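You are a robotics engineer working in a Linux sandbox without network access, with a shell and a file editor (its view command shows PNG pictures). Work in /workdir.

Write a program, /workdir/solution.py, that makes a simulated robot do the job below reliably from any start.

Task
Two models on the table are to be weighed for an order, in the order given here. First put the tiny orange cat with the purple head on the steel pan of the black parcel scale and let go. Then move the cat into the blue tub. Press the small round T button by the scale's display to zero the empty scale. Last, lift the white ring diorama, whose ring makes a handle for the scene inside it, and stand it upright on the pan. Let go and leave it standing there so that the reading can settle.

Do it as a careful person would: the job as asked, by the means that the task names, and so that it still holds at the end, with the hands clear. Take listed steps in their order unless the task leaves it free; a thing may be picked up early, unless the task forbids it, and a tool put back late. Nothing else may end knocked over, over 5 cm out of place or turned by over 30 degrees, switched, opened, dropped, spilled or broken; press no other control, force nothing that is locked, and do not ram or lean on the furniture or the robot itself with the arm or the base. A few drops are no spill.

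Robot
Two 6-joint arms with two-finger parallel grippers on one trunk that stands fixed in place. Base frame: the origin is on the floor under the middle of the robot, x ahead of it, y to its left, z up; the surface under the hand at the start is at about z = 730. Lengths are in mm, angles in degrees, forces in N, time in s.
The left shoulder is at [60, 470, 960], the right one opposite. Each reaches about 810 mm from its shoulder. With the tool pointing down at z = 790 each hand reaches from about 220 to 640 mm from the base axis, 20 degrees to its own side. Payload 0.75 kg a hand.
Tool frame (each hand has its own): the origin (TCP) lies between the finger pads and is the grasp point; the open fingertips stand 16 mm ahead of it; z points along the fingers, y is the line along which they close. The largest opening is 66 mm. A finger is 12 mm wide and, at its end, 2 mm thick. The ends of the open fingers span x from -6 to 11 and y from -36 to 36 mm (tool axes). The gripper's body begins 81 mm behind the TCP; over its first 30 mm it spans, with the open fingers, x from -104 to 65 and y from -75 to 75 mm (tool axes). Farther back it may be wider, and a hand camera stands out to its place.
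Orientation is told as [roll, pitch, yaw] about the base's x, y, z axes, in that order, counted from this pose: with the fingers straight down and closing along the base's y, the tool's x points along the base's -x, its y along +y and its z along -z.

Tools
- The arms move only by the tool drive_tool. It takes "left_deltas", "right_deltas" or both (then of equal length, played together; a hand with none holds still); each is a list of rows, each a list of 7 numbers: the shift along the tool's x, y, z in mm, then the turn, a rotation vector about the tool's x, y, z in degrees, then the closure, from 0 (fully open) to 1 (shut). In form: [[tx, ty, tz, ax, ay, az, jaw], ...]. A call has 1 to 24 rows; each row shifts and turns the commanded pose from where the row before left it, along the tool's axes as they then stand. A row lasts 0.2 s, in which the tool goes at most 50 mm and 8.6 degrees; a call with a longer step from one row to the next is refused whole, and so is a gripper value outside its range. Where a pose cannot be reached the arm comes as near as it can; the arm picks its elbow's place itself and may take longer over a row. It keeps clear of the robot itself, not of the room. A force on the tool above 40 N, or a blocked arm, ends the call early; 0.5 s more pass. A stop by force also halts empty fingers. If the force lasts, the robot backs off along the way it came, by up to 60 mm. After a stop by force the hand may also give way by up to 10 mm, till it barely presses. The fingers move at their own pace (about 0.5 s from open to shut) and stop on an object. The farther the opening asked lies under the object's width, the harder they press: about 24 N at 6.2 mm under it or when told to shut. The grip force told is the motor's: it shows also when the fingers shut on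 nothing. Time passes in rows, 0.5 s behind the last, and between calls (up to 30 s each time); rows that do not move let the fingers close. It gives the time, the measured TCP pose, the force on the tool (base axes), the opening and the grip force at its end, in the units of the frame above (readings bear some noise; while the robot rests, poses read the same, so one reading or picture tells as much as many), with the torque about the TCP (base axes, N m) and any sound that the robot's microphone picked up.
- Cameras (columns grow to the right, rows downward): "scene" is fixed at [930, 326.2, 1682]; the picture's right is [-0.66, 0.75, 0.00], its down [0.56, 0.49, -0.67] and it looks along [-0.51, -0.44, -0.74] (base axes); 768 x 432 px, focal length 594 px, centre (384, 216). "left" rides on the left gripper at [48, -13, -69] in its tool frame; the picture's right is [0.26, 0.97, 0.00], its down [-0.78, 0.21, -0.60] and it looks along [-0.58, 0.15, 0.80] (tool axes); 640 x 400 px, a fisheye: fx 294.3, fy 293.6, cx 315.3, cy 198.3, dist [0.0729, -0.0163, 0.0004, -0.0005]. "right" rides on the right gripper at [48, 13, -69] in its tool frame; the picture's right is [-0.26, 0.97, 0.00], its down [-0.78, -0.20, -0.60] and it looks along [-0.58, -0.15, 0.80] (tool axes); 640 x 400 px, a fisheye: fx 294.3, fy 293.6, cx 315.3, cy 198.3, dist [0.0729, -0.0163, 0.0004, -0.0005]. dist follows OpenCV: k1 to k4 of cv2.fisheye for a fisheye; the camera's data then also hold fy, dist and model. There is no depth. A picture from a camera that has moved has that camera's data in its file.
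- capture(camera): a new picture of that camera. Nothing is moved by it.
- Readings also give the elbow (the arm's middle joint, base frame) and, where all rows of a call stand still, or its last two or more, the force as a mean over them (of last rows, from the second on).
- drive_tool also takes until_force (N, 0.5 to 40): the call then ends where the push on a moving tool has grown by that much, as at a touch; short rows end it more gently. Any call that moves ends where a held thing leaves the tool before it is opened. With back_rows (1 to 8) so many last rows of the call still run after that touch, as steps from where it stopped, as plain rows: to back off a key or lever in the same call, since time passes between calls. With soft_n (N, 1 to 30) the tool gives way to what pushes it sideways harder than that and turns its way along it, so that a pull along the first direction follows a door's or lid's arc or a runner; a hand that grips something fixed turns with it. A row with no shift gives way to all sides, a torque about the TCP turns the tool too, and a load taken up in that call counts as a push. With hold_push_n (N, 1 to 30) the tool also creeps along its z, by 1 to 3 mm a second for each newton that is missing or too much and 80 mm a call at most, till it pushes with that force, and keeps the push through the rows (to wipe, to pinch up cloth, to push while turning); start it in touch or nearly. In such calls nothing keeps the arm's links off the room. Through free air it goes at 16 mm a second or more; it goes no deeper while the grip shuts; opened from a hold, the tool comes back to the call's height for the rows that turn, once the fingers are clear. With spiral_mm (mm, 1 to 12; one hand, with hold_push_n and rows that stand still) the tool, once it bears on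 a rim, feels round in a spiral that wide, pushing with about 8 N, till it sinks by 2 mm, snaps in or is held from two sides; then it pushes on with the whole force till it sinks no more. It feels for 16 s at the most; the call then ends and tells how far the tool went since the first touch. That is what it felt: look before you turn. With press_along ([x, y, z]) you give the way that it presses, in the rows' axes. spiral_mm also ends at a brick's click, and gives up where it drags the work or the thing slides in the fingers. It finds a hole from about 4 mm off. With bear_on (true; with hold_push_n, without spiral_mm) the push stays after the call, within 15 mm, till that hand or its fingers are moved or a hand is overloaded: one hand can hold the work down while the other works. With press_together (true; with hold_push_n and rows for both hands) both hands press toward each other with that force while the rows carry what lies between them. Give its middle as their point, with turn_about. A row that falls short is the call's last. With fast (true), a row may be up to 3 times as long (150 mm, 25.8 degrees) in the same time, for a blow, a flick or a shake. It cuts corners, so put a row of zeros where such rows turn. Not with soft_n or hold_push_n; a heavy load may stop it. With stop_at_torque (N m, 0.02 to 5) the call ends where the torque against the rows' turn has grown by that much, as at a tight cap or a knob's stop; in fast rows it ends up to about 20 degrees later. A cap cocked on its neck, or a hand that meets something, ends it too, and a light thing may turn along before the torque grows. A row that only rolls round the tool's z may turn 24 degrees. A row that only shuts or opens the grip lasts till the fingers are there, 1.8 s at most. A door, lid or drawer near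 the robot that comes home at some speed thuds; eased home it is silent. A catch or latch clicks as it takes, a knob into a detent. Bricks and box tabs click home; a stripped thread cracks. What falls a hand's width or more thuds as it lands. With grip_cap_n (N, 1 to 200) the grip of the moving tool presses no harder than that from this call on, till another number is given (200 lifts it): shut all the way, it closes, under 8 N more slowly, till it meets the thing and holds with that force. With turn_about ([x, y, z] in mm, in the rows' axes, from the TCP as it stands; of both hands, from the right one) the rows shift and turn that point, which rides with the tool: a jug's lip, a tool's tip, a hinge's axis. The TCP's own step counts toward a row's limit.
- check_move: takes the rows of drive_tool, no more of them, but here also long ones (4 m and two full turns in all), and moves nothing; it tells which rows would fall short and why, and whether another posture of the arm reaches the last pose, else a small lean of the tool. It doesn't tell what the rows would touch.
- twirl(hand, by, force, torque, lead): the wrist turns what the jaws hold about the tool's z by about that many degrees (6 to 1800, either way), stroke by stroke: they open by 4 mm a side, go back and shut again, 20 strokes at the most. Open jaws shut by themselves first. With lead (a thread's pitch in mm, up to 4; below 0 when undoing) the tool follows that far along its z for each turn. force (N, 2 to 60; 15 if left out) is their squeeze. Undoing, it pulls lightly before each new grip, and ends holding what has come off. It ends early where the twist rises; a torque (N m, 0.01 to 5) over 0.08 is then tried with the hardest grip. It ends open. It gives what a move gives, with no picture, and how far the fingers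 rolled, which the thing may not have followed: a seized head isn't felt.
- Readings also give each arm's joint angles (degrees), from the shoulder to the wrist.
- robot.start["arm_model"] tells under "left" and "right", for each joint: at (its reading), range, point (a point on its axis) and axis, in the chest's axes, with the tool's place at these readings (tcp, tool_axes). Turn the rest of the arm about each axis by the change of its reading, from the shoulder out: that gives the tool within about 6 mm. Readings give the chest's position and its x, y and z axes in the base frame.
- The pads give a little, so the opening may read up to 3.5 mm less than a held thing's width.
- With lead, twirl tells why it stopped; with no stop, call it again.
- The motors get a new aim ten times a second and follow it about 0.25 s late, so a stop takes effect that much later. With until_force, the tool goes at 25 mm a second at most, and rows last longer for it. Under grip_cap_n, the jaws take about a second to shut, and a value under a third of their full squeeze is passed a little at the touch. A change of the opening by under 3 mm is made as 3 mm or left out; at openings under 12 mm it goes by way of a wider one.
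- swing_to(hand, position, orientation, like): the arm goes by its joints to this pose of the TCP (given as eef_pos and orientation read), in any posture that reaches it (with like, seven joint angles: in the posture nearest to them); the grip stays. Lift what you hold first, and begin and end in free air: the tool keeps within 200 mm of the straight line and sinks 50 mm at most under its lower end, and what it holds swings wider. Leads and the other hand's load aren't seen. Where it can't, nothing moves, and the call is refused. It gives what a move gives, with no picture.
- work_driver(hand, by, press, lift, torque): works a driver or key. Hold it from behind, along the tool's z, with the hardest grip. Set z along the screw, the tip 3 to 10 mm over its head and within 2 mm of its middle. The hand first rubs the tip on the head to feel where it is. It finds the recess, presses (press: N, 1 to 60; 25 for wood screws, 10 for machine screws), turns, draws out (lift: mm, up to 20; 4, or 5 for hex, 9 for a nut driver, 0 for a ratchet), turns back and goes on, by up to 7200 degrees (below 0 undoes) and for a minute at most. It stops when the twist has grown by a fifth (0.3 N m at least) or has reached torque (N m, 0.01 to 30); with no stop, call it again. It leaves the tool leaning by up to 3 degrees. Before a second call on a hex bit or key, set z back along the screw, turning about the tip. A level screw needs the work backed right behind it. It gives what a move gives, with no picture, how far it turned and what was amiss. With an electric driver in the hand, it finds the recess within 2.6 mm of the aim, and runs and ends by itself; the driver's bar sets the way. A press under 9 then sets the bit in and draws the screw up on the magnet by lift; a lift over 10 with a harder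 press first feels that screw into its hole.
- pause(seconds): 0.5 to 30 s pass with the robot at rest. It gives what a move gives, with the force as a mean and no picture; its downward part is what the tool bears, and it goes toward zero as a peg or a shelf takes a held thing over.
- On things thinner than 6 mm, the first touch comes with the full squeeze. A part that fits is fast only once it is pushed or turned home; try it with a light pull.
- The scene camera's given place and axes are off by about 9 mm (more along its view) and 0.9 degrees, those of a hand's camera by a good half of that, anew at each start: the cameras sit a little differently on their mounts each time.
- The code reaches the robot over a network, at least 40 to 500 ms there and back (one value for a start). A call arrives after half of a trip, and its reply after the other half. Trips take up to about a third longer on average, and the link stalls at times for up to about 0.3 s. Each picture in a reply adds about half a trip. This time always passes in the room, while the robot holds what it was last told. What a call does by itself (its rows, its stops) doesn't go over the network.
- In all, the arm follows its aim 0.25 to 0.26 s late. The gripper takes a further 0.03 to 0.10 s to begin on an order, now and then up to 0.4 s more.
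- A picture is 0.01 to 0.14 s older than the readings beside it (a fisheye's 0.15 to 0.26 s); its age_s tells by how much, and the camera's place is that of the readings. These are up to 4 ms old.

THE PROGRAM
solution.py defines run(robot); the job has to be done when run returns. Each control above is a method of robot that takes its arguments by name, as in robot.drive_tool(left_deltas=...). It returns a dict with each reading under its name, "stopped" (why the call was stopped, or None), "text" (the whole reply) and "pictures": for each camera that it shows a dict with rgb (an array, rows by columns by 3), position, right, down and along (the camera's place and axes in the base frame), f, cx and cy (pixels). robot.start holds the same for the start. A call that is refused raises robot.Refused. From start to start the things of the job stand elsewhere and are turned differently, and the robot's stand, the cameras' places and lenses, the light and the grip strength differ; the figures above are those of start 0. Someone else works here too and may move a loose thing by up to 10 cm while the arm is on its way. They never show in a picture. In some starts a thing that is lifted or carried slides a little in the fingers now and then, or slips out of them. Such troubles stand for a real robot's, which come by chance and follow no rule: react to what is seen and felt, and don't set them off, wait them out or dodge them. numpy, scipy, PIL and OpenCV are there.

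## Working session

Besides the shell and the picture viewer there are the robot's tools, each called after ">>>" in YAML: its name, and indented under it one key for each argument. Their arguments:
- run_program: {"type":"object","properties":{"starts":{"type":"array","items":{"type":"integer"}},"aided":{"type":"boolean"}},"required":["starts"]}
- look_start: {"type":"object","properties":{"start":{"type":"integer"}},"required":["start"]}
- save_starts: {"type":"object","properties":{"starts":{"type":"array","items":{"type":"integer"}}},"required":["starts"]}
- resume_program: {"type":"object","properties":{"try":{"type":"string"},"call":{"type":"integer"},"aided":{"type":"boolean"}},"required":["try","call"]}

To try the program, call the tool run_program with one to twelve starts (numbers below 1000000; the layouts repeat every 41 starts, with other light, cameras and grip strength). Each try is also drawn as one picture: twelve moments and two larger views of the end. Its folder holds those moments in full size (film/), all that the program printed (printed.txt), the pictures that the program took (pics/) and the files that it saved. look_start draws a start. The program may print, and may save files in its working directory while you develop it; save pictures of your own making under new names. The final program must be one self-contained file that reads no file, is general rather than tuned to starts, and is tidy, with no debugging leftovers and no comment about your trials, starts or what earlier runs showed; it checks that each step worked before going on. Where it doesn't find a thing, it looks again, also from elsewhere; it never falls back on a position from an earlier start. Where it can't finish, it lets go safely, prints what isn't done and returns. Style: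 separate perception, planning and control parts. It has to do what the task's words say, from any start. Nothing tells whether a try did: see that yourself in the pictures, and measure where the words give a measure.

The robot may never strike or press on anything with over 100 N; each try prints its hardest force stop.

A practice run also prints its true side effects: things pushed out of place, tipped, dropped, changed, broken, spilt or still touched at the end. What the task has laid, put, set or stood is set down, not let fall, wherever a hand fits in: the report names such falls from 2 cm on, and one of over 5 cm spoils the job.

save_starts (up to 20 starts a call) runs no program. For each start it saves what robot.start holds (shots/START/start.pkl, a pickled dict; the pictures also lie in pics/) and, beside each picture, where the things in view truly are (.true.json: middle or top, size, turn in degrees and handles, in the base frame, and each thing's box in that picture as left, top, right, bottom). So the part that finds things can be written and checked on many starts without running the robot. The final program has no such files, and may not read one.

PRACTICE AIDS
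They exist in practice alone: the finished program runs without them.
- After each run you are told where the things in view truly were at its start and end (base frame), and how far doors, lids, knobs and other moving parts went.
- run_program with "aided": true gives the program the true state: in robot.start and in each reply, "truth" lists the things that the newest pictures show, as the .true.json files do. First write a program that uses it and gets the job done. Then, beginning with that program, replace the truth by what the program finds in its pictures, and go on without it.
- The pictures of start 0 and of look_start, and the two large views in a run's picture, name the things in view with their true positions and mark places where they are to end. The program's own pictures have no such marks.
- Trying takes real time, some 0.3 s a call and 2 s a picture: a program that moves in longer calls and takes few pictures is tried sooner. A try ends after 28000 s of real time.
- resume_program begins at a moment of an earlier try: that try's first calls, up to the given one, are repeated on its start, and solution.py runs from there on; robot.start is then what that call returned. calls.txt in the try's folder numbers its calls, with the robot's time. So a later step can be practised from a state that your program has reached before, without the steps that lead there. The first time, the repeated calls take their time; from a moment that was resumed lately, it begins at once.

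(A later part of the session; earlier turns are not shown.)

```bash
cd /workdir && cat src/f_job.py
```

```text
# ======================================================================================
# The job
# ======================================================================================

# A thing is to be brought to one of the spots on a support; it is there if it stands within `half` of `middle`.
Errand = namedtuple("Errand", "thing support spots middle half")
CAT_TO_PAN = Errand("cat", "scale", pan_spots_for_cat, PAN_MIDDLE[:2], PAN_HALF - 14)
CAT_TO_TUB = Errand("cat", "tub", tub_spots, (0, 0), TUB_HALF - 6)
RING_TO_PAN = Errand("ring", "scale", pan_spots_for_ring, PAN_MIDDLE[:2], (18, 24))

TRIES = 14
LOOK_EVERY = 200.0
HARDEST_PRESS = 27.0
FAR_VIEW, NEAR_VIEW = (280.0, 520.0), (190.0, 420.0)
AIM_HEIGHTS = {"scale": SCALE_HEIGHT, "ring": RING_MIDDLE[2], "tub": TUB_HEIGHT / 2, "cat": CAT_HEIGHT / 2}


class Unfinished(Exception):
    """A step can't be done."""


class Job:
    def __init__(self, robot):
        start, self.robot = robot.start, robot
        chains = {side: Chain(start["arm_model"][side], np.array(start["chest position"])) for side in SIDES}
        self.arms = {side: Arm(robot, side, chains[side]) for side in SIDES}
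        pictures = {camera: self._picture(camera, start) for camera in ("scene", *SIDES)}
        mounts = {side: tool_reading(start, side).inverse() @ pictures[side].read_pose for side in SIDES}
        self.sight = Sight(chains, mounts)
        self.planner = Planner(self.sight, self.arms)
        self.load, self.aim, self.ring_was_put_aside = None, None, False
        for picture in pictures.values():
            self.sight.digest(picture)

    # ---- looking

    def _picture(self, camera, reply):
        arm = self.arms.get(camera)
        return Picture(camera, reply["pictures"][camera], arm and arm.q, arm and arm.opening)

    def look(self, camera):
        return self.sight.digest(self._picture(camera, self.robot.capture(camera=camera)), self.load)

    def watch(self, side, name, places):
        """Tells whether a thing is in sight from here. Plans made for the given places end if any has changed."""
        seen = name in self.look(side) or name in self.look("scene")
        moved = self.sight.moved_since(places)
        if moved:
            raise Displaced("the %s is not where it was" % moved[0])
        return seen

    def look_from_elsewhere(self, side, name, distances, stray=0.0):
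        """Takes a picture, from a new side, of the place where a thing is or may be."""
        rng = self.planner.rng
        target = self.sight.whereabouts(name, rng) + np.append(rng.normal(0, stray, 2), AIM_HEIGHTS[name])
        self.make_way_for(side)
        self.arms[side].grip(FULL_OPENING)
        q = self.planner.view(side, target, distances if self.sight.knows(name) else FAR_VIEW)
        path = None if q is None else self.planner.path(side, q)
        if path is None:
            return []
        self.arms[side].follow(path[1:], FREE_PACE)
        return self.look(side)

    def survey(self):
        """Finds the things, and learns each arm's errors and what else stands on the table."""
        rounds = {"right": ["scale", "ring", "tub", "scale"], "left": ["cat", "ring", "cat", "scale", "cat"]}
        for side, names in rounds.items():
            for count, name in enumerate(names * 2):
                sightings = sum(cameras.count(side) for cameras in self.sight.sightings.values())
                if count < len(names) or sightings < 7 or not self.sight.finger_fits[side]:
                    self.persist(lambda: self.look_from_elsewhere(side, name, FAR_VIEW) is not None)
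        self.planner.trust_map()

    def search(self, name, cameras, looks):
        """Looks from new sides until one of the cameras has seen a thing where it now is; tells whether it has."""
        for count in range(looks):
            if set(self.sight.sightings[name]) & set(cameras):
                break
            nearest = self.sight.knows(name) and self.sight.pose(name).pos[1] < 0
            side = SIDES[(nearest + count // 2) % 2]
            if name not in self.look_from_elsewhere(side, name, NEAR_VIEW, stray=25 * max(count - 1, 0)):
                self.look("scene")
        return bool(set(self.sight.sightings[name]) & set(cameras))

    def find(self, name):
        """Makes sure that a hand's camera has seen a thing, first around its last place and then anywhere."""
        if not self.search(name, SIDES, 8):
            if not self.sight.sightings[name]:
                self.sight.forget(name)
            if not self.search(name, SIDES, 8):
                raise Unfinished("the %s can't be found" % name)

    def has_arrived(self, errand):
        """The tub's walls may hide the cat; then it counts that it was let go in there and shows nowhere else."""
        def is_there():
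            return self.sight.knows(errand.thing) and self.sight.lies_within(
                self.sight.pose(errand.thing).pos, errand.support, errand.half, errand.middle)
        if is_there() and not self.search(errand.thing, ("scene", *SIDES), 6) and errand.support != "tub":
            self.find(errand.thing)
        return is_there()

    # ---- moving

    def travel(self, side, path, name, places):
        """Follows a path and keeps an eye on a thing; tells whether that is in sight at the end."""
        if path is None:
            raise Setback("no clear path was found")
        for leg in legs_of(path, LOOK_EVERY):
            self.arms[side].follow(leg, LOADED_PACE if self.load else FREE_PACE)
            self.check_load()
            seen = self.watch(side, name, places)
        return seen

    def get_clear(self, side):
        way = self.planner.way_out(side, self.load if self.load and self.load.side == side else None)
        if way is not None:
            self.arms[side].follow(way, CAREFUL_PACE)

    def rest(self, side):
        arm, q = self.arms[side], self.planner.rest_posture(side)
        if arm.miss(q) > 40:
            path = self.planner.path(side, q)
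            if path is None:
                raise Setback("the %s arm has no clear path to its rest" % side)
            arm.follow(path[1:], FREE_PACE)

    def make_way_for(self, side):
        self.rest(*set(SIDES) - {side})

    def close_in(self, aim, handling):
        """Brings an empty hand over its aim and then up to it, correcting by what it sees."""
        arm, planner, places = self.arms[aim.side], self.planner, self.sight.places()
        self.aim = aim
        self.make_way_for(aim.side)
        arm.grip(handling.opening)
        if not self.travel(aim.side, planner.path(aim.side, planner.posture(aim, back=HOVER)), handling.thing, places):
            self.sight.sightings[handling.thing] = []
            raise Setback("the %s is not in sight from above it" % handling.thing)
        arm.settle(planner.posture(aim, back=HOVER), 3.0)
        arm.settle(planner.posture(aim, back=22), 2.0)
        self.watch(aim.side, handling.thing, places)

    # ---- handling

    def check_load(self):
        if self.load:
            least, most = self.load.handling.widths
            if not least < self.arms[self.load.side].opening < most:
                raise Setback("the %s is not between the fingers" % self.load.name)

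    def choose_grip(self, errand):
        """A grip on the errand's thing or, if the ring bars the way to that, on the ring."""
        goals = errand.spots(self.sight.pose(errand.support))
        grip = self.planner.pick_up(errand.thing, goals)
        if grip is None and not self.ring_was_put_aside and self.planner.ring_bars_the_way(errand.thing, goals):
            self.find("ring")
            grip = self.planner.pick_up_ring_to_put_aside(RING_TO_PAN.spots(self.sight.pose("scale")))
        if grip is None:
            self.sight.sightings[errand.thing] = []
            raise Setback("no grip on the %s was found" % errand.thing)
        return grip

    def take(self, grip):
        aim, load = grip
        planner, arm = self.planner, self.arms[aim.side]
        self.close_in(aim, load.handling)
        arm.settle(planner.posture(aim, back=6), 2.0)
        arm.settle(planner.posture(aim), 1.2)
        lifted = planner.posture(aim, up=load.handling.lift)
        self.load = load
        arm.grip(0, rows=8)
        self.check_load()
        self.aim = None
        arm.follow(lifted, CAREFUL_PACE)
        self.check_load()

    def put(self, errand):
        """Sets the load down where it is bound for or, failing that, on a free part of the table."""
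        load, planner, places = self.load, self.planner, self.sight.places()
        options = [(None, load.relay)] if load.relay else []
        if errand and errand.thing == load.name:
            options.append((errand.support, errand.spots(self.sight.pose(errand.support))))
        options.append((None, planner.table_spots()))
        plan = next(filter(None, (planner.set_down(load, *option) for option in options)), None)
        if plan is None:
            raise Setback("no place for the %s was found" % load.name)
        self.aim, path = plan
        self.travel(load.side, path, self.aim.anchor or "scale", places)
        self.arms[load.side].settle(planner.posture(self.aim, up=load.handling.lift), 3.0)
        self.let_go(planner.descent(load, self.aim, 18))

    def let_go(self, descent):
        """Lowers the load by feel, opens the fingers and rises from it."""
        handling, arm = self.load.handling, self.arms[self.load.side]
        arm.lower(*descent)
        self.check_load()
        here = self.planner.aim_here(arm.side)
        self.drop_from_mind(here)
        arm.grip(handling.opening, rows=5)
        arm.follow(self.planner.posture(here, up=handling.lift), CAREFUL_PACE)
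        self.look(arm.side)

    def drop_from_mind(self, here):
        """Notes that the load has left the hand, and that it should be found under it."""
        load, self.load = self.load, None
        pose = here.tool @ load.in_tool
        self.sight.expect(load.name, standing([*pose.pos[:2], self.sight.level(pose.pos), pose.yaw]))

    def recover(self):
        try:
            self.check_load()
        except Setback:
            arm = self.arms[self.load.side]
            opening = self.load.handling.opening
            self.drop_from_mind(self.planner.aim_here(arm.side))
            arm.grip(opening)
        for side in SIDES:
            self.get_clear(side)

    def persist(self, attempt, tries=TRIES):
        """Repeats an attempt until it reports success, getting clear after each setback."""
        trouble = None
        for _ in range(tries):
            try:
                if trouble:
                    self.recover()
                trouble = self.aim = None
                if attempt():
                    return
            except (Setback, self.robot.Refused) as setback:
                trouble = setback
                if self.aim and not isinstance(setback, Displaced):
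                    self.planner.shun(self.aim)
                print("Trying again:", setback)
        raise Unfinished(str(trouble or "it didn't come out right"))

    # ---- steps

    def bring(self, errand):
        def attempt():
            if self.load is None:
                self.find(errand.support)
                if not self.has_arrived(errand):
                    self.find(errand.thing)
                if self.has_arrived(errand):
                    return True
                self.take(self.choose_grip(errand))
                self.ring_was_put_aside |= self.load.name != errand.thing
            self.put(errand)
            return False
        self.persist(attempt)
        self.robot.pause(seconds=2.0)

    def zero_scale(self):
        def attempt():
            self.find("scale")
            aim = self.planner.press()
            if aim is None:
                raise Setback("the button is out of reach")
            arm = self.arms[aim.side]
            self.close_in(aim, WITH_TIPS)
            arm.grip(0)
            arm.settle(self.planner.posture(aim, back=14), 1.5)
            clicks = arm.clicks
            backs = np.arange(6, -OVERTRAVEL, -FEELING_STEP)
            arm.lower([self.planner.posture(aim, back=back) for back in backs], backs[0])
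            if arm.clicks == clicks:
                arm.push(HARDEST_PRESS)
            arm.follow(self.planner.posture(aim, back=HOVER), CAREFUL_PACE)
            arm.grip(FULL_OPENING)
            if arm.clicks == clicks:
                raise Setback("the button didn't click")
            return True
        self.persist(attempt)

    def withdraw(self):
        """Sets down what a hand still holds and takes both hands away from the table."""
        def attempt():
            if self.load:
                self.put(None)
            for side in SIDES:
                self.get_clear(side)
                self.rest(side)
            return True
        try:
            self.persist(attempt, tries=4)
        except Unfinished:
            if self.load:
                self.let_go(self.planner.descent(self.load, self.planner.aim_here(self.load.side), 0))
            raise


def run(robot):
    job = Job(robot)
    steps = [("look the table over", job.survey),
             ("put the cat on the pan", lambda: job.bring(CAT_TO_PAN)),
             ("move the cat into the tub", lambda: job.bring(CAT_TO_TUB)),
             ("zero the scale", job.zero_scale),
             ("stand the ring on the pan", lambda: job.bring(RING_TO_PAN))]
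    try:
        while steps:
            steps[0][1]()
            steps.pop(0)
    except Exception as trouble:  # whatever went wrong, the hands still have to let go and withdraw
        print("Not done (%s): %s." % (trouble, "; ".join(words for words, _ in steps)))
    try:
        job.withdraw()
    except (Unfinished, Setback, robot.Refused) as trouble:
        print("The hands could not be taken away (%s)." % trouble)
```

```bash
cd /workdir && cat src/d_planning.py
```

```text
# ======================================================================================
# Planning: bodies and clearance
# ======================================================================================

STAND_FRONT, STAND_BELOW_SHOULDER = 185.0, 125.0
FURNITURE_GAP, FURNITURE_TOP = 90.0, TABLE_Z + 240.0


class Spheres(namedtuple("Spheres", "centre radius touching")):
    """A body as spheres. The touching ones are meant to come close to the surface under them."""

    @staticmethod
    def of(centres, radius, touching=False):
        centres = np.reshape(centres, (-1, 3)).astype(float)
        return Spheres(centres, np.full(len(centres), float(radius)), np.full(len(centres), touching))

    @staticmethod
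    def join(parts):
        return Spheres(*(np.concatenate(column) for column in zip(*parts)))

    def placed(self, pose):
        return self._replace(centre=pose.apply(self.centre))


def hand_spheres(side, opening):
    parts, camera_y = [], 13 if side == "right" else -13
    for depth in (1.3, 6, 13, 22, 33, 46, 62):
        radius = (FINGER_TIP_THICKNESS + (FINGER_FLARE_Y[1] - FINGER_FLARE_Y[0]) * depth) / 2
        back, front = (FINGER_TIP_X[i] + FINGER_FLARE_X[i] * depth for i in (0, 1))
        across = opening / 2 + FINGER_FLARE_Y[0] * depth + radius
        centres = grid_of([back + radius, front - radius], [-across, across], [FINGER_TIP_Z - depth])
        parts.append(Spheres.of(centres, radius, touching=depth < 30))
    knuckle = opening / 2 + 20
    return Spheres.join(parts + [
        Spheres.of(grid_of([-14, 14], [-knuckle, knuckle], [-55]), 16),
        Spheres.of(grid_of([-13, 13], [-60, -30, 0, 30, 60], [-80]), 17),
        Spheres.of([[52, camera_y, -76], [36, camera_y, -82]], 15),
        Spheres.of([[-84, -8, -96], [-84, 8, -96], [-50, 0, -104]], 27),
        Spheres.of(grid_of([0], [0], [-110, -135, -160, -185, -210]), 35)])


def ring_spheres():
    band = RING_MIDDLE + (RING_RADIUS - 8) * rot_y(np.arange(-135, 136, 15) * DEG)[..., 2]
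    foot = grid_of([-51, -17, 17, 51], [-28, 0, 28], [4])
    return Spheres.join([Spheres.of(band + [0, side * (RING_HALF_WIDTH - 8), 0], 9) for side in (-1, 1)]
                        + [Spheres.of(foot, 4, touching=True)])


def box_distance(points, half):
    beyond = np.abs(points) - half
    return np.linalg.norm(np.maximum(beyond, 0), axis=-1) + np.minimum(beyond.max(-1), 0)


def ring_distance(points):
    """With some room to spare, since the ring topples easily."""
    radial = np.hypot(points[..., 0], points[..., 2] - RING_MIDDLE[2])
    disc = box_distance(np.stack([radial, points[..., 1]], -1), [RING_RADIUS, RING_HALF_WIDTH + 4])
    return np.minimum(disc, box_distance(points - RING_FOOT_HALF[2] * UP, RING_FOOT_HALF))


def tub_wall_distance(points):
    height = np.clip(points[..., 2:], 0, TUB_HEIGHT)
    half = TUB_HALF - TUB_CORNER - TUB_TAPER * (1 - height / TUB_HEIGHT)
    wall = np.abs(box_distance(points[..., :2], half) - TUB_CORNER + 1.5) - 1.5
    return np.hypot(np.maximum(wall, 0), points[..., 2] - height[..., 0])


def scale_distance(points):
    return box_distance(points - SCALE_HEIGHT / 2 * UP, np.append(SCALE_HALF, SCALE_HEIGHT / 2))


class Room:
    """Everything that a hand has to keep clear of."""

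    def __init__(self, things, ground, spheres, floor, stand_top):
        self.frames = {name: pose.inverse() for name, pose in things.items()}
        self.ground, self.spheres, self.floor, self.stand_top = ground, spheres, floor, stand_top

    def above_surfaces(self, points, touching):
        height = np.where(touching, np.inf, points[:, 2] - self.floor)
        if "scale" in self.frames:
            on_top = touching & (points[:, 2] > TABLE_Z + SCALE_HEIGHT)
            height = np.minimum(height, np.where(on_top, np.inf, scale_distance(self.frames["scale"].apply(points))))
        return height

    def from_furniture(self, points):
        """Chairs may stand round the table, except on the robot's side."""
        outside = [FURNITURE_GAP - self.ground.beyond_table(points), points[:, 2] - FURNITURE_TOP,
                   self.ground.near_edge + 2 * FURNITURE_GAP - points[:, 0]]
        return np.linalg.norm(np.maximum(outside, 0), axis=0)

    def from_obstacles(self, points):
        stand = np.hypot(np.maximum(points[:, 0] - STAND_FRONT, 0), np.maximum(points[:, 2] - self.stand_top, 0))
        gaps = [stand, self.from_furniture(points), self.ground.clutter_distance(points)]
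        gaps += [distance(self.frames[name].apply(points))
                 for name, distance in (("ring", ring_distance), ("tub", tub_wall_distance)) if name in self.frames]
        gaps += [np.linalg.norm(points - centre, axis=1) - radius for centre, radius, _ in zip(*self.spheres)]
        return np.min(gaps, axis=0)

    def clearance(self, centres, body, may_touch):
        """The least gap of a body, for each set of places of its spheres."""
        points, shape = centres.reshape(-1, 3), centres.shape[:-1]
        touching = np.broadcast_to(body.touching & may_touch, shape).ravel()
        gaps = np.minimum(self.above_surfaces(points, touching), self.from_obstacles(points))
        return (gaps.reshape(shape) - body.radius).min(-1)


class Mover:
    """One arm with its true joint offsets, its fingers and its load, in a room.
    `shunned` lists the tool's poses at which something went wrong."""

    FOREARM = Spheres.of(grid_of([0], [0], np.arange(0, 290, 36)), 36)

    def __init__(self, side, chain, offsets, room, opening, load, shunned):
        self.side, self.chain, self.offsets, self.room, self.shunned = side, chain, offsets, room, shunned
        self.hand = Spheres.join([hand_spheres(side, opening)] + ([load] if load else []))
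        self.body = Spheres.join([self.hand, self.FOREARM])

    def solve(self, tool, bend):
        """Joint readings that bring the tool to these true poses, and their slack."""
        true = self.chain.solve(tool.shifted(-self.offsets.base), bend)
        q = true - self.offsets.joints
        return q, np.minimum(self.chain.slack(q), self.chain.slack(true))

    def tool(self, q):
        return self.chain.tool(q + self.offsets.joints).shifted(self.offsets.base)

    def centres(self, q):
        fore, _, tool = self.chain.links(q + self.offsets.joints)
        return np.concatenate([tool.apply(self.hand.centre), fore.apply(self.FOREARM.centre)], -2) + self.offsets.base

    def clearance(self, q, may_touch=False):
        return np.concatenate([np.zeros(0)] + [self.room.clearance(self.centres(q[i:i + 1000]), self.body, may_touch)
                                               for i in range(0, len(q), 1000)])


# ======================================================================================
# Planning: paths
# ======================================================================================

TRAVEL_MARGINS = (24.0, 15.0, 8.0)
JOINT_REACHES = np.array([550.0, 550.0, 400.0, 150.0, 200.0, 100.0])


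def tool_turn(azimuth, tilt):
    """A tool whose fingers close level and lean from straight down towards the azimuth."""
    return rot_z(azimuth) @ rot_y(-np.asarray(tilt)) @ TOOL_DOWN


def azimuth_and_tilt(rot):
    azimuth = np.arctan2(-rot[..., 0, 1], rot[..., 1, 1])
    ahead = rot[..., 0, 2] * np.cos(azimuth) + rot[..., 1, 2] * np.sin(azimuth)
    return azimuth, np.arctan2(ahead, -rot[..., 2, 2])


def sweep(change):
    """About how far the arm's parts travel for a change of the joints."""
    return np.linalg.norm(change * JOINT_REACHES, axis=-1)


def legs_of(path, longest):
    """A path cut into pieces of about equal length, each without its starting posture."""
    dense = np.vstack([np.linspace(a, b, int(sweep(b - a) / 10) + 2)[1:] for a, b in zip(path, path[1:])])
    return np.array_split(dense, int(np.ceil(10 * len(dense) / longest)))


def way_points(mover, start, goal, count, steady, rng):
    """Random postures around the way from start to goal. Steady ones keep the tool's tilt."""
    share = rng.uniform(-0.25, 1.25, (count, 1)).clip(0, 1)
    between = mover.tool(start + share * (goal - start))
    ends = mover.tool(np.array([start, goal]))
    azimuth, tilt = azimuth_and_tilt(between.rot)[0], azimuth_and_tilt(ends.rot)[1]
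    tilt = tilt[0] + share[:, 0] * (tilt[1] - tilt[0])
    wander = rng.uniform(0, 1, count)
    azimuth = azimuth + wander * rng.normal(0, 35 * DEG, count)
    if not steady:
        tilt = tilt + wander * rng.normal(0, 20 * DEG, count)
    pos = ends.pos[0] + share * (ends.pos[1] - ends.pos[0])
    pos[:, :2] += wander[:, None] * rng.normal(0, 90, (count, 2))
    pos[:, 2] += rng.uniform(0, 1, count) * np.maximum(TABLE_Z + 330 - pos[:, 2], 60)
    q, slack = mover.solve(Pose(tool_turn(azimuth, tilt), pos), rng.choice(np.sign([start[4], goal[4]]), count))
    return q[(slack > 0) & (q[:, 2] > min(start[2], goal[2], 35 * DEG) - 3 * DEG)]


def find_path(mover, start, goal, rng, upright=None, over_table=False):
    """Postures from start to goal whose straight joint moves stay clear, or None.
    `upright` is a direction in the tool's frame that has to stay vertical."""
    ends = np.array([start, goal])
    end_gaps = mover.clearance(ends)

    def free(q, margin):
        near_ends = np.maximum(end_gaps, 0)[:, None] - 1.5 + 0.12 * sweep(q - ends[:, None])
        good = mover.clearance(q) >= np.minimum(margin, near_ends.min(0))
        if upright is not None:
            good &= mover.tool(q).rot[:, 2] @ upright > np.cos(9 * DEG)
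        return good

    for margin in TRAVEL_MARGINS:
        nodes = way_points(mover, start, goal, 900, upright is not None, rng)
        nodes = np.vstack([ends, nodes[free(nodes, margin)][:160]])
        length = sweep(nodes[:, None] - nodes) + 40
        if over_table:
            outside = mover.room.ground.beyond_table(mover.tool(nodes).pos).clip(0, 40)
            length *= 1 + (outside[:, None] + outside) / 20
        checked = set()
        while len(checked) < 350:
            cost, before = dijkstra(length, indices=1, return_predecessors=True)
            if not np.isfinite(cost[0]):
                break
            route = [0]
            while route[-1] != 1:
                route.append(before[route[-1]])
            for a, b in zip(route, route[1:]):
                if (a, b) not in checked:
                    checked.add((a, b))
                    steps = int(sweep(nodes[b] - nodes[a]) / 12) + 3
                    if not free(np.linspace(nodes[a], nodes[b], steps), margin).all():
                        length[a, b] = length[b, a] = 0
                        break
            else:
                return nodes[route]
    return None


# ======================================================================================
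# Planning: where and how to take a thing and to set it down
# ======================================================================================

HOVER = 50.0
FEELING_STEP, OVERTRAVEL = 3.0, 16.0
LEAST_CLEARANCE = 5.0
FINGER_MIDDLE_X = 3.8
AZIMUTHS = np.arange(-180, 180, 10) * DEG

# One way to take hold of a thing. hold(tilts) gives the tool's poses in the frame of the anchor.
Handling = namedtuple("Handling", "thing anchor hold tilts body opening widths lift keep_upright cost")
Spots = namedtuple("Spots", "place cost")
# `relay` holds the spots on the table that the thing is bound for, if it doesn't go straight to its goal.
Transfer = namedtuple("Transfer", "handling side source goal cost relay")


class Stops(namedtuple("Stops", "spot place tilt q cost")):
    """Ways to hold a thing at a place (x, y, z, azimuth of the tool), with the arm's posture."""

    def pick(self, index):
        return Stops(*(column[index] for column in self))


def belly_hold(tilt):
    """The belly between the pads, as low as the finger tips may go."""
    turn, in_tool = tool_turn(0.0, tilt), np.array([FINGER_MIDDLE_X, 0, FINGER_TIP_Z - 6])
    corners = grid_of(FINGER_TIP_X, [0], [FINGER_TIP_Z]) - in_tool
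    lowest = (turn[..., 2, :] @ corners.T).min(-1)
    return Pose(turn, (4.0 - lowest)[..., None] * UP - turn @ in_tool)


def head_hold(tilt):
    """The head between the pads: the cat hangs lower, so the hand needn't go as deep into the tub."""
    turn, in_tool = tool_turn(0.0, tilt), np.array([FINGER_MIDDLE_X, 0, FINGER_TIP_Z - 10])
    return Pose(turn, (CAT_HEAD_HEIGHT - 1) * UP - turn @ in_tool)


def ring_hold(tilt):
    """The top of the band between the pads, across its width."""
    turn, in_tool = tool_turn(0.0, tilt), np.array([FINGER_MIDDLE_X - 1, 0, 0])
    return Pose(turn, RING_MIDDLE + (RING_RADIUS - RING_WALL / 2) * UP - turn @ in_tool)


def button_hold(tilt):
    """The middle of the shut finger tips on the button."""
    turn = tool_turn(0.0, tilt)
    return Pose(turn, -turn @ np.array([np.mean(FINGER_TIP_X), 0, FINGER_TIP_Z]))


BY_BELLY = Handling("cat", "cat", belly_hold, np.arange(-30, 51, 5) * DEG, Spheres.of([0, 0, 12], 12, touching=True),
                    opening=48.0, widths=(6.0, 30.0), lift=50.0, keep_upright=False, cost=0.0)
BY_HEAD = BY_BELLY._replace(anchor="head", hold=head_hold, body=Spheres.of([0, 0, 15], 15, touching=True), cost=10.0)
BY_BAND = Handling("ring", "ring", ring_hold, np.arange(-55, 66, 5) * DEG, ring_spheres(),
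                   opening=FULL_OPENING, widths=(36.0, 52.0), lift=32.0, keep_upright=True, cost=0.0)
WITH_TIPS = Handling("scale", "scale", button_hold, np.arange(-20, 21, 10) * DEG, Spheres.of(4 * UP, 4, touching=True),
                     opening=FULL_OPENING, widths=None, lift=HOVER, keep_upright=False, cost=0.0)


def spots_around(frame, offsets, azimuths, cost):
    """Places (x, y, z, azimuth): each offset in a thing's frame with each azimuth."""
    points = np.repeat(frame.apply(offsets), len(azimuths), 0)
    return Spots(np.column_stack([points, np.tile(azimuths, len(offsets))]), np.repeat(cost, len(azimuths)))


def pan_spots_for_cat(scale):
    offsets = grid_of(np.arange(-40, 41, 20), np.arange(-42, 43, 14), [0])
    return spots_around(scale, PAN_MIDDLE + offsets, AZIMUTHS, (offsets ** 2).sum(1) / 28 ** 2)


def pan_spots_for_ring(scale):
    offsets = grid_of([-8, 0, 8], [-14, -7, 0, 7, 14], [0])
    spots = spots_around(scale, PAN_MIDDLE + offsets, AZIMUTHS, (offsets ** 2).sum(1) / 8 ** 2)
    foot = (scale.inverse() @ standing(spots.place)).apply(grid_of([-1, 1], [-1, 1], [0]) * RING_FOOT_HALF)
    inside = (np.abs(foot - PAN_MIDDLE)[..., :2] < PAN_HALF - 3).all((1, 2))
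    return Spots(spots.place[inside], spots.cost[inside])


def tub_spots(tub):
    """On the tub's floor or, where the hand doesn't fit that deep, as little above it as can be."""
    offsets = grid_of(np.arange(-54, 55, 18), np.arange(-88, 89, 22), [0, 7, 13, 19, 26, 33])
    cost = 0.9 * offsets[:, 2] + 3 * np.maximum(offsets[:, 2] - 19, 0) + (offsets[:, :2] ** 2).sum(1) / 60 ** 2
    return spots_around(tub, offsets + TUB_FLOOR * UP, AZIMUTHS, cost)


def posture_cost(q, slack):
    """Twisted wrists, joints near their limits and a straight wrist cost something. So does a
< truncated lines 314-326 >
...(handling.body.centre), handling.body, may_touch=True)
    index, tilt, bend = grid_of(np.flatnonzero(fits > LEAST_CLEARANCE), tilts, [-1, 1]).T
    index = index.astype(int)
    tool = standing(spots.place[index]) @ handling.hold(tilt)
    q, slack = mover.solve(tool, bend)
    cost, strain = spots.cost[index] + (tilt / (22 * DEG)) ** 2, posture_cost(q, slack)
    for bad in mover.shunned:
        apart = ((tool.pos - bad.pos) ** 2).sum(1) / 50 ** 2 + ((tool.rot - bad.rot) ** 2).sum((1, 2)) / 0.3
        cost += 15 * np.exp(-apart)
    alive = np.argsort(np.where(slack > 0, cost + strain, np.inf))[:min((slack > 0).sum(), 30000)]
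    legs = [tool.shifted(share * handling.lift * UP) for share in (0, 0.5, 1)]
    legs += [tool.backed(share * HOVER) for share in (0.5, 1) if taking]
    gap = fits[index]
    for leg in legs:
        there, slack = mover.solve(leg.pick(alive), bend[alive])
        gap[alive] = np.minimum(gap[alive], mover.clearance(there, may_touch=True))
        strain[alive] = np.maximum(strain[alive], posture_cost(there, slack))
        alive = alive[(gap[alive] > LEAST_CLEARANCE) & (slack > 0) & (np.abs(there - q[alive]).max(1) < 30 * DEG)]
    cost += strain + 0.12 * np.maximum(20 - gap, 0) ** 2
    alive = alive[np.argsort(cost[alive])]
    return Stops(index[alive], spots.place[index[alive]], tilt[alive], q[alive], cost[alive])


def plan_transfers(mover, handling, sources, goals, relay):
    """For each tilt the best way for one arm to take a thing from its source to a goal."""
    taken = rate_stops(mover, handling, sources, handling.tilts, taking=True)
    set_down = rate_stops(mover, handling, goals, np.unique(taken.tilt), taking=False)
    plans = []
    for tilt in np.unique(set_down.tilt):
        a, b = (np.flatnonzero(stops.tilt == tilt)[:200] for stops in (taken, set_down))
        total = taken.cost[a, None] + set_down.cost[b] + sweep(taken.q[a, None] - set_down.q[b]) / 150
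        i, j = np.unravel_index(total.argmin(), total.shape)
        plans.append(Transfer(handling, mover.side, taken.pick(a[i]), set_down.pick(b[j]),
                              total.min() + handling.cost, relay))
    return plans


def relay_spots(movers, handling, spots, goals):
    """The spots from which some arm can bring the thing on to a goal, with the cost of that."""
    onward = np.full(len(spots.cost), np.inf)
    for mover in movers:
        set_down = rate_stops(mover, handling, goals, handling.tilts, taking=False)
        tilts, first = np.unique(set_down.tilt, return_index=True)
        taken = rate_stops(mover, handling, spots, tilts, taking=True)
        np.minimum.at(onward, taken.spot, taken.cost + set_down.cost[first][np.searchsorted(tilts, taken.tilt)])
    alike = onward.reshape(-1, 2, len(AZIMUTHS) // 2)
    onward = np.broadcast_to(alike.min(1 if handling.keep_upright else (1, 2), keepdims=True), alike.shape).ravel()
    return Spots(spots.place[np.isfinite(onward)], onward[np.isfinite(onward)])


# ======================================================================================
# Planning: with what is known at the moment
# ======================================================================================

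TALLEST_THING = 205.0
RELAY_COST, AWKWARD_COST = 15.0, 30.0

# A tool pose in the frame of a thing (None: the base), so that it follows what is learnt of that thing.
Aim = namedtuple("Aim", "side anchor tool bend")
Grip = namedtuple("Grip", "aim load")


class Load:
    """A thing in a hand, with its pose and shape in the tool's frame."""

    def __init__(self, handling, side, tilt, relay=None):
        self.handling, self.name, self.side, self.tilt, self.relay = handling, handling.thing, side, tilt, relay
        self.in_tool = handling.hold(np.array(tilt)).inverse()
        self.body = handling.body.placed(self.in_tool)
        self.outline = self.in_tool.apply(HULLS[self.name])


class Planner:
    def __init__(self, sight, arms):
        self.sight, self.arms, self.rng = sight, arms, np.random.default_rng(0)
        self.floor, self.shunned = TABLE_Z + TALLEST_THING, {side: [] for side in SIDES}

    def trust_map(self):
        """Until now the hands kept above everything that might stand on the table."""
        self.floor = TABLE_Z

    def shun(self, aim):
        self.shunned[aim.side].append(self._frame(aim.anchor) @ aim.tool)

    def mover(self, side, opening, load=None, without=(), with_other_arm=False):
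        sight, spheres = self.sight, [Spheres.of([], 0)]
        without = [*without, load.name] if load else without
        things = {name: pose for name, pose in sight.places().items() if name not in without}
        if "cat" in things:
            spheres.append(Spheres.of(sight.belief["cat"], 12))
        if with_other_arm:
            other, = set(SIDES) - {side}
            idle = self.mover(other, FULL_OPENING)
            bulky = idle.body.radius > 12
            spheres.append(Spheres(idle.centres(self.arms[other].q)[bulky], idle.body.radius[bulky] + 15,
                                   idle.body.touching[bulky]))
        chain = self.arms[side].chain
        ground = sight.ground if self.floor > TABLE_Z else sight.mapped_ground()
        room = Room(things, ground, Spheres.join(spheres), self.floor, chain.shoulder[2] - STAND_BELOW_SHOULDER)
        return Mover(side, chain, sight.belief.offsets(side), room, opening, load and load.body, self.shunned[side])

    def _frame(self, anchor):
        return self.sight.pose(anchor) if anchor else standing([0, 0, 0, 0])

    def aim(self, side, anchor, handling, stop):
        tool = standing(stop.place) @ handling.hold(np.array(stop.tilt))
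        return Aim(side, anchor, self._frame(anchor).inverse() @ tool, np.sign(stop.q[4]))

    def aim_here(self, side):
        q, offsets = self.arms[side].q, self.sight.belief.offsets(side)
        tool = self.arms[side].chain.tool(q + offsets.joints).shifted(offsets.base)
        return Aim(side, None, tool, np.sign(q[4] + offsets.joints[4]))

    def posture(self, aim, up=0.0, back=0.0):
        tool, offsets = (self._frame(aim.anchor) @ aim.tool).backed(back), self.sight.belief.offsets(aim.side)
        return self.arms[aim.side].chain.solve(tool.shifted(up * UP - offsets.base), aim.bend) - offsets.joints

    def rest_posture(self, side):
        chain = self.arms[side].chain
        return chain.solve(Pose(tool_turn(0.0, 15 * DEG), chain.shoulder * [1, 0.96, 1] + [280, 0, 70]), 1)

    def path(self, side, goal, load=None, start=None):
        arm = self.arms[side]
        mover = self.mover(side, arm.opening, load, with_other_arm=start is None)
        upright = load.in_tool.rot @ UP if load and load.handling.keep_upright else None
        return find_path(mover, arm.q if start is None else start, goal, self.rng, upright, over_table=bool(load))

    def way_out(self, side, load=None):
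        """A short move that gives a hand more room if it is close to something, else None."""
        arm, here = self.arms[side], self.aim_here(side)
        mover = self.mover(side, arm.opening, load)
        if mover.clearance(arm.q[None])[0] > TRAVEL_MARGINS[-1]:
            return None
        ways = [np.linspace(arm.q, self.posture(here, up, back), 6)[1:] for up, back in ((45, 0), (25, 25), (0, 45))]
        return max(ways, key=lambda way: mover.clearance(way).clip(None, 20).sum() - sweep(way[-1] - arm.q) / 20)

    def view(self, side, target, distances, count=5000):
        """A posture from which a hand's camera sees a point from a new side, with the table all round it."""
        rng, mount, arm = self.rng, self.sight.belief.mount(side), self.arms[side]
        mover = self.mover(side, FULL_OPENING, with_other_arm=True)
        turn = tool_turn(rng.uniform(-np.pi, np.pi, count), rng.uniform(-25, 45, count) * DEG)
        line = (turn @ mount.rot @ unit(rng.uniform([-0.4, -0.4, 1], [0.4, -0.1, 1], (count, 3)))[..., None])[..., 0]
        eye = target - line * rng.uniform(*distances, (count, 1))
        q, slack = mover.solve(Pose(turn, eye - turn @ mount.pos), 1)
        alive = np.flatnonzero(slack > 0)
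        alive = alive[mover.clearance(q[alive]) > TRAVEL_MARGINS[0]]
        if not alive.size:
            return None
        q, slack, turn, line, eye = q[alive], slack[alive], turn[alive], line[alive], eye[alive]
        on_the_way = np.linspace(target - 45 * line, eye, 30)
        blocked = mover.room.from_obstacles(on_the_way.reshape(-1, 3)).reshape(30, -1).min(0) < 4
        rays = Pose(turn @ mount.rot, 0 * eye).apply(unit(grid_of([-0.6, 0, 0.6], [-0.4, 0, 0.4], [1])))
        ground = eye[:, None] + rays * (eye[:, None, 2:] - TABLE_Z) / np.maximum(-rays[..., 2:], 1e-3)
        earlier = unit(target - np.reshape(self.sight.eyes[side], (-1, 3)))
        sameness = np.exp((line @ earlier.T - 1) / (22 * DEG) ** 2).sum(1)
        grazing = (np.maximum(line[:, 2] + 0.6, 0) / 0.08) ** 2
        cost = (posture_cost(q, slack) + sweep(q - arm.q) / 400 + 20 * blocked + 6 * sameness + grazing
                + 4 * (1 - in_work_area(ground).mean(1)) + np.linalg.norm(eye - target, axis=1) / 150)
        return q[cost.argmin()]

    def table_spots(self):
        """Places on the table where a thing may be put down in between, the farther from its edge the better."""
        points = grid_of(np.arange(250, 661, 30), np.arange(-250, 251, 30), [TABLE_Z])
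        inset = -self.sight.ground.beyond_table(points)
        usable = (inset > 45) & (self.sight.level(points) == TABLE_Z)
        return spots_around(self._frame(None), points[usable], AZIMUTHS, (np.maximum(85 - inset[usable], 0) / 15) ** 2)

    def pick_up(self, name, goals):
        """The best grip with which to bring a thing to one of the goals, or None."""
        return next(filter(None, map(self._first_with_path, self._ways_to_bring(name, goals, [name]))), None)

    def ring_bars_the_way(self, name, goals):
        return name != "ring" and any(self._ways_to_bring(name, goals, [name, "ring"]))

    def pick_up_ring_to_put_aside(self, goals):
        """The best grip with which to take the ring out of the way, still in reach of its goals, or None."""
        movers = [self.mover(side, BY_BAND.opening, without=["ring"]) for side in SIDES]
        spots = relay_spots(movers, BY_BAND, self.table_spots(), goals)
        crowding = sum(np.exp(-(np.linalg.norm(spots.place[:, :3] - pose.pos, axis=1) / 190) ** 2)
                       for pose in self.sight.places().values())
        spots = spots._replace(cost=spots.cost + 100 * crowding)
        return self._first_with_path(self._transfers(movers, BY_BAND, spots, spots))

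    def _ways_to_bring(self, name, goals, without):
        """Yields the easy plans, then the others. In some of those the thing first goes to a spot
        where it can be taken in another way."""
        handlings = [BY_BAND] if name == "ring" else [BY_BELLY, BY_HEAD] if self.sight.cat_is_upright() else [BY_BELLY]
        movers = [self.mover(side, handlings[0].opening, without=without) for side in SIDES]
        plans = [plan for handling in handlings for plan in self._transfers(movers, handling, goals, None)]
        yield [plan for plan in plans if plan.cost <= AWKWARD_COST]
        plans = [plan for plan in plans if plan.cost > AWKWARD_COST]
        for handling in handlings:
            relay = relay_spots(movers, handling, self.table_spots(), goals)
            plans += self._transfers(movers, handling, relay._replace(cost=relay.cost + RELAY_COST), relay)
        yield plans

    def _sources(self, handling):
        """The ring is taken square across its band, a sitting cat from any side, a lying one best across its body."""
        pose = self.sight.pose(handling.anchor)
        if handling.thing == "cat" and self.sight.cat_is_upright():
            return spots_around(pose, np.zeros((1, 3)), AZIMUTHS, [0])
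        askew = np.arange(-50, 51, 10) * DEG if handling.thing == "cat" else np.zeros(1)
        sources = spots_around(pose, np.zeros((1, 3)), pose.yaw + np.append(askew, askew + np.pi), [0])
        return sources._replace(cost=np.tile((askew / (14 * DEG)) ** 2, 2))

    def _transfers(self, movers, handling, goals, relay):
        sources = self._sources(handling)
        return [plan for mover in movers for plan in plan_transfers(mover, handling, sources, goals, relay)]

    def _first_with_path(self, plans):
        for handling, side, source, goal, _, relay in sorted(plans, key=lambda plan: plan.cost)[:12]:
            aims = [self.aim(side, handling.anchor, handling, stop) for stop in (source, goal)]
            start, end = (self.posture(aim, up=handling.lift) for aim in aims)
            load = Load(handling, side, source.tilt, relay)
            if self.path(side, end, load, start) is not None:
                return Grip(aims[0], load)
        return None

    def set_down(self, load, anchor, spots):
        """The aim at which to let go of a load and the path to above it, or None."""
        handling = load.handling
        mover = self.mover(load.side, handling.opening, without=[load.name])
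        stops = rate_stops(mover, handling, spots, [load.tilt], taking=False)
        ranking = np.argsort(stops.cost + sweep(stops.q - self.arms[load.side].q) / 150)
        for stop in map(stops.pick, ranking[:4]):
            aim = self.aim(load.side, anchor, handling, stop)
            path = self.path(load.side, self.posture(aim, up=handling.lift), load)
            if path is not None:
                return aim, path
        return None

    def descent(self, load, aim, start):
        """Postures straight down from `start` mm over an aim: until the load would be well inside the
        surface under it, or as far as the hand has room. Also tells how high the load is at first."""
        foot = (self._frame(aim.anchor) @ aim.tool @ load.in_tool).pos
        height = foot[2] - self.sight.level(foot)
        ups = np.arange(start, -height - OVERTRAVEL, -FEELING_STEP)
        postures = np.array([self.posture(aim, up=up) for up in ups])
        gaps = self.mover(load.side, load.handling.opening, load).clearance(postures, may_touch=True)
        tight = np.flatnonzero((gaps < LEAST_CLEARANCE / 2) & (ups < -1) & (ups > 1 - height))
        return postures[:tight[0]] if tight.size else postures, start + height

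    def press(self):
        """The aim at which a hand's shut fingers touch the button, or None."""
        spots = spots_around(self.sight.pose("scale"), BUTTON_TOP[None], AZIMUTHS, [0])
        options = [(side, rate_stops(self.mover(side, FULL_OPENING), WITH_TIPS, spots, WITH_TIPS.tilts, taking=True))
                   for side in SIDES]
        options = [(side, stops.pick(0)) for side, stops in options if stops.cost.size]
        if not options:
            return None
        side, stop = min(options, key=lambda option: option[1].cost + (option[1].tilt / (6 * DEG)) ** 2)
        return self.aim(side, "scale", WITH_TIPS, stop)
```

```bash
cd /workdir && cat src/e_control.py && cat dev/p3.py
```

```text
# ======================================================================================
# Control
# ======================================================================================

class Setback(Exception):
    """Something didn't work out, though another try may."""


class Displaced(Setback):
    """A thing is no longer where the plan had it."""


FREE_PACE, LOADED_PACE, CAREFUL_PACE = 45.0, 26.0, 10.0


class Arm:
    """Drives one arm along joint paths. Friction leaves each joint short of its command, by a lag that
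    depends on the way it last moved. The arm learns these lags and leads its commands by them."""

    FIRST_LAGS = np.array([[-0.15, 0.2, -0.4, -0.4, -0.3, -0.4], [0.15, 2.2, 0.5, 0.4, 0.4, 0.4]]) * DEG
    LARGEST_LAGS = np.array([1.0, 4.5, 2.5, 2.5, 2.5, 2.5]) * DEG
    LEAST_LAG_SPAN = np.array([0.1, 1.5, 0.3, 0.1, 0.1, 0.1]) * DEG
    LAG_GAIN = 15.0
    PACE_WEIGHTS = np.array([600.0, 600.0, 500.0, 330.0, 330.0, 330.0])
    ROWS_A_CALL, ROW_SHIFT, ROW_TURN = 24, 45.0, 8 * DEG
    STALL, SURFACE_DOUBT = 2.0, 9.0

    def __init__(self, robot, side, chain):
        self.robot, self.side, self.chain = robot, side, chain
        self.lags, self.command, self.closure, self.clicks = self.FIRST_LAGS.copy(), None, 0.0, 0
        self._read(robot.start)

    def _read(self, reply):
        self.reply, self.opening = reply, reply[self.side + "_grip_width"]
        self.clicks += "click" in str(reply.get("heard"))
        self.q = self.chain.angles(reply[self.side + "_joint angles"])
        if abs(self.q[4]) > self.chain.WRIST_BEND[0]:
            self.q += wrap(self.chain.solve(tool_reading(reply, self.side), np.sign(self.q[4])) - self.q)

    def _lag_scale(self, q):
        """The shoulder's lag grows with the arm's reach."""
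        reach = np.linalg.norm((self.chain.links(q)[1].pos - self.chain.shoulder)[:2])
        return np.array([1, max(reach / 380, 0.6), 1, 1, 1, 1])

    def _drive(self, rows, **options):
        for start in range(0, len(rows), self.ROWS_A_CALL):
            deltas = {self.side + "_deltas": rows[start:start + self.ROWS_A_CALL]}
            self._read(self.robot.drive_tool(**deltas, **options))
            if self.reply["stopped"]:
                self.command = None
                raise Setback(self.reply["stopped"])

    def _still(self, count):
        return [[0.0] * 6 + [self.closure]] * count

    def _take_command(self):
        """Rows are steps from the commanded pose; where that isn't known, this sets it to where the arm is."""
        command = self.q - self.lags.mean(0) * self._lag_scale(self.q)
        tool = self.chain.tool(command)
        orientation = Rotation.from_matrix(tool.rot @ TOOL_DOWN).as_euler("xyz", degrees=True)
        try:
            self._read(self.robot.swing_to(hand=self.side, position=tool.pos.tolist(), orientation=orientation.tolist(),
                                           like=self.reply[self.side + "_joint angles"]))
        except self.robot.Refused:
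            command = self.q
        self.command = command

    def _rows_to(self, command):
        step = self.chain.tool(self.command).inverse() @ self.chain.tool(command)
        turn = vector_of_rot(step.rot)
        if np.linalg.norm(step.pos) > self.ROW_SHIFT or np.linalg.norm(turn) > self.ROW_TURN:
            return self._rows_to((self.command + command) / 2) + self._rows_to(command)
        self.command = command
        return [[*step.pos.tolist(), *(turn / DEG).tolist(), self.closure]]

    def follow(self, path, pace):
        """Moves through the postures, gently at both ends, at up to `pace` mm a row."""
        if self.command is None:
            self._take_command()
        path = np.vstack([self.q, path])
        along = np.append(0, np.cumsum(np.linalg.norm(np.diff(path, axis=0) * self.PACE_WEIGHTS, axis=1)))
        share = np.linspace(0, 1, int(1.6 * along[-1] / pace) + 2)
        eased = along[-1] * (share - 0.6 * np.sin(2 * np.pi * share) / (2 * np.pi))
        postures = np.transpose([np.interp(eased, along, joint) for joint in path.T])
        lag, rows = (self.q - self.command) / self._lag_scale(self.q), []
        for before, q in zip(postures, postures[1:]):
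            lag = np.clip(np.clip(lag, *self.lags) - self.LAG_GAIN * (q - before), *self.lags)
            rows += self._rows_to(q - lag * self._lag_scale(q))
        self._drive(rows + self._still(3))
        if np.linalg.norm(self.chain.tool(self.q).pos - self.chain.tool(path[-1]).pos) > 40:
            self.command = None
            raise Setback("the arm fell short of its path")
        self._learn(lag)

    def _learn(self, intended):
        actual = np.clip((self.q - self.command) / self._lag_scale(self.q), -self.LARGEST_LAGS, self.LARGEST_LAGS)
        low, high = self.lags
        self.lags = np.array([np.minimum(actual, np.where(low == intended, high - self.LEAST_LAG_SPAN, low)),
                              np.maximum(actual, np.where(high == intended, low + self.LEAST_LAG_SPAN, high))])

    def miss(self, q):
        error = self.chain.tool(q).inverse() @ self.chain.tool(self.q)
        return np.hypot(np.linalg.norm(error.pos), 60 * np.linalg.norm(vector_of_rot(error.rot)))

    def settle(self, q, tolerance):
        """Corrects the joints that are noticeably off until the tool is near enough to a posture.
        Sticking joints jump, so the tolerance grows with each correction."""
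        for allowance in tolerance + 0.35 * np.arange(8):
            if self.miss(q) < allowance:
                return
            self.follow(np.where(np.abs(q - self.q) * JOINT_REACHES > 0.35, q, self.q), CAREFUL_PACE)

    def lower(self, postures, room):
        """Goes down step by step until the hand is as low as the last posture or something holds it up; then
        it takes the pressure off. A touch is expected after `room` mm: since joints may stick for a step
        or two, a stall that comes much earlier has to last longer."""
        self.follow(postures[0], CAREFUL_PACE)
        lag, heights = postures[0] - self.command, [room + self._height_over(postures[0])]
        beyond = [2 * postures[-1] - q for q in postures[-2:-4:-1]]
        for q in [*postures[1:], *beyond]:
            if self._height_over(postures[-1]) < FEELING_STEP / 2:
                return
            self._drive(self._rows_to(q - lag) + self._still(2))
            heights.append(room + self._height_over(postures[0]))
            steps = 2 if heights[-1] < self.SURFACE_DOUBT else 3
            if len(heights) > steps and heights[-1 - steps] - heights[-1] < self.STALL:
                relieved = q + 0.7 * steps * (postures[0] - postures[1])
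                self._drive(self._rows_to(relieved - lag) + self._still(1))
                return

    def _height_over(self, q):
        return self.chain.tool(self.q).pos[2] - self.chain.tool(q).pos[2]

    def grip(self, opening, rows=1):
        """Takes the fingers to an opening in so many steps; at 0 they squeeze whatever is between them."""
        closure = 1 - opening / FULL_OPENING
        if closure != self.closure:
            steps = np.linspace(1 - self.opening / FULL_OPENING, closure, rows + 1)[1:].clip(0, 1)
            self.closure = closure
            self._drive([[0.0] * 6 + [step] for step in steps.tolist()] + self._still(2))

    def push(self, force):
        """Presses along the fingers for a moment, then draws back."""
        self.command = None
        self._drive(self._still(10), hold_push_n=force)
        self._drive([[0.0, 0.0, -10.0, 0.0, 0.0, 0.0, self.closure]] * 5 + self._still(2))
# the planner on true layouts
import sys,pickle,time;sys.path[:0]=['dev','.']
from p1 import *
class A:
    def __init__(s,h): s.chain=CH[h];s.opening=66;s.q=None
def make(s):
    P,g=setup(s);S=Sight(CH,{h:tool_reading(st,h).inverse()@Picture(h,st['pictures'][h]).read_pose for h in SIDES});S.ground=g
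    for k in('scale','ring','tub'): S.expect(k,standing(P[k]))
    S.expect('cat',standing(P['cat']));arms={h:A(h) for h in SIDES};pl=Planner(S,arms);pl.trust_map()
    for h in SIDES: arms[h].q=pl.rest_posture(h)
    return S,pl,arms
if __name__=='__main__':
  for s in (map(int,sys.argv[1:]) if sys.argv[1:] else range(41)):
    S,pl,arms=make(s);out='%2d'%s;t0=time.time()
    for e in(CAT_TO_PAN,CAT_TO_TUB,RING_TO_PAN):
        out+=' |'
        for leg in range(4):
            for h in SIDES: arms[h].q=pl.rest_posture(h);arms[h].opening=48 if e.thing=='cat' else 66
            r=pl.pick_up(e.thing,e.spots(S.pose(e.support)))
            if r is None and pl.ring_bars_the_way(e.thing,e.spots(S.pose(e.support))): r=pl.pick_up_ring_to_put_aside(pan_spots_for_ring(S.pose('scale'))) or r
            if r is None: out+=' NOGRIP';break
            aim,load=r;H=load.handling;a=arms[aim.side];out+=' '+H.anchor[0].upper()
            if pl.path(aim.side,pl.posture(aim,back=HOVER)) is None: out+=' NOAPPROACH'
            a.q=pl.posture(aim,up=H.lift);el=a.q[2];a.opening=21 if load.name=='cat' else 44
            r=pl.set_down(load,None,load.relay) if load.relay else pl.set_down(load,e.support,e.spots(S.pose(e.support)))
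            if r is None: out+=' NOPLACE';break
            aim,path=r;D=pl.descent(load,aim,18)[0];f=(a.chain.tool(D[-1])@load.in_tool).pos;h=f[2]-S.level(f);out+=' %s t%3.0f e%3.0f'%(aim.side[0],load.tilt/DEG,min(el,path[-1][2])/DEG)+(' h%2.0f'%h if e is CAT_TO_TUB else '')
            p=pl._frame(aim.anchor)@aim.tool@H.hold(np.array(load.tilt)).inverse();S.expect(load.name,standing([*p.pos[:2],S.level(p.pos),p.yaw]))
            if not load.relay: break
            out+=' > %s'%p.pos[:2]
    print(out,'%.0fs'%(time.time()-t0),flush=True)
```

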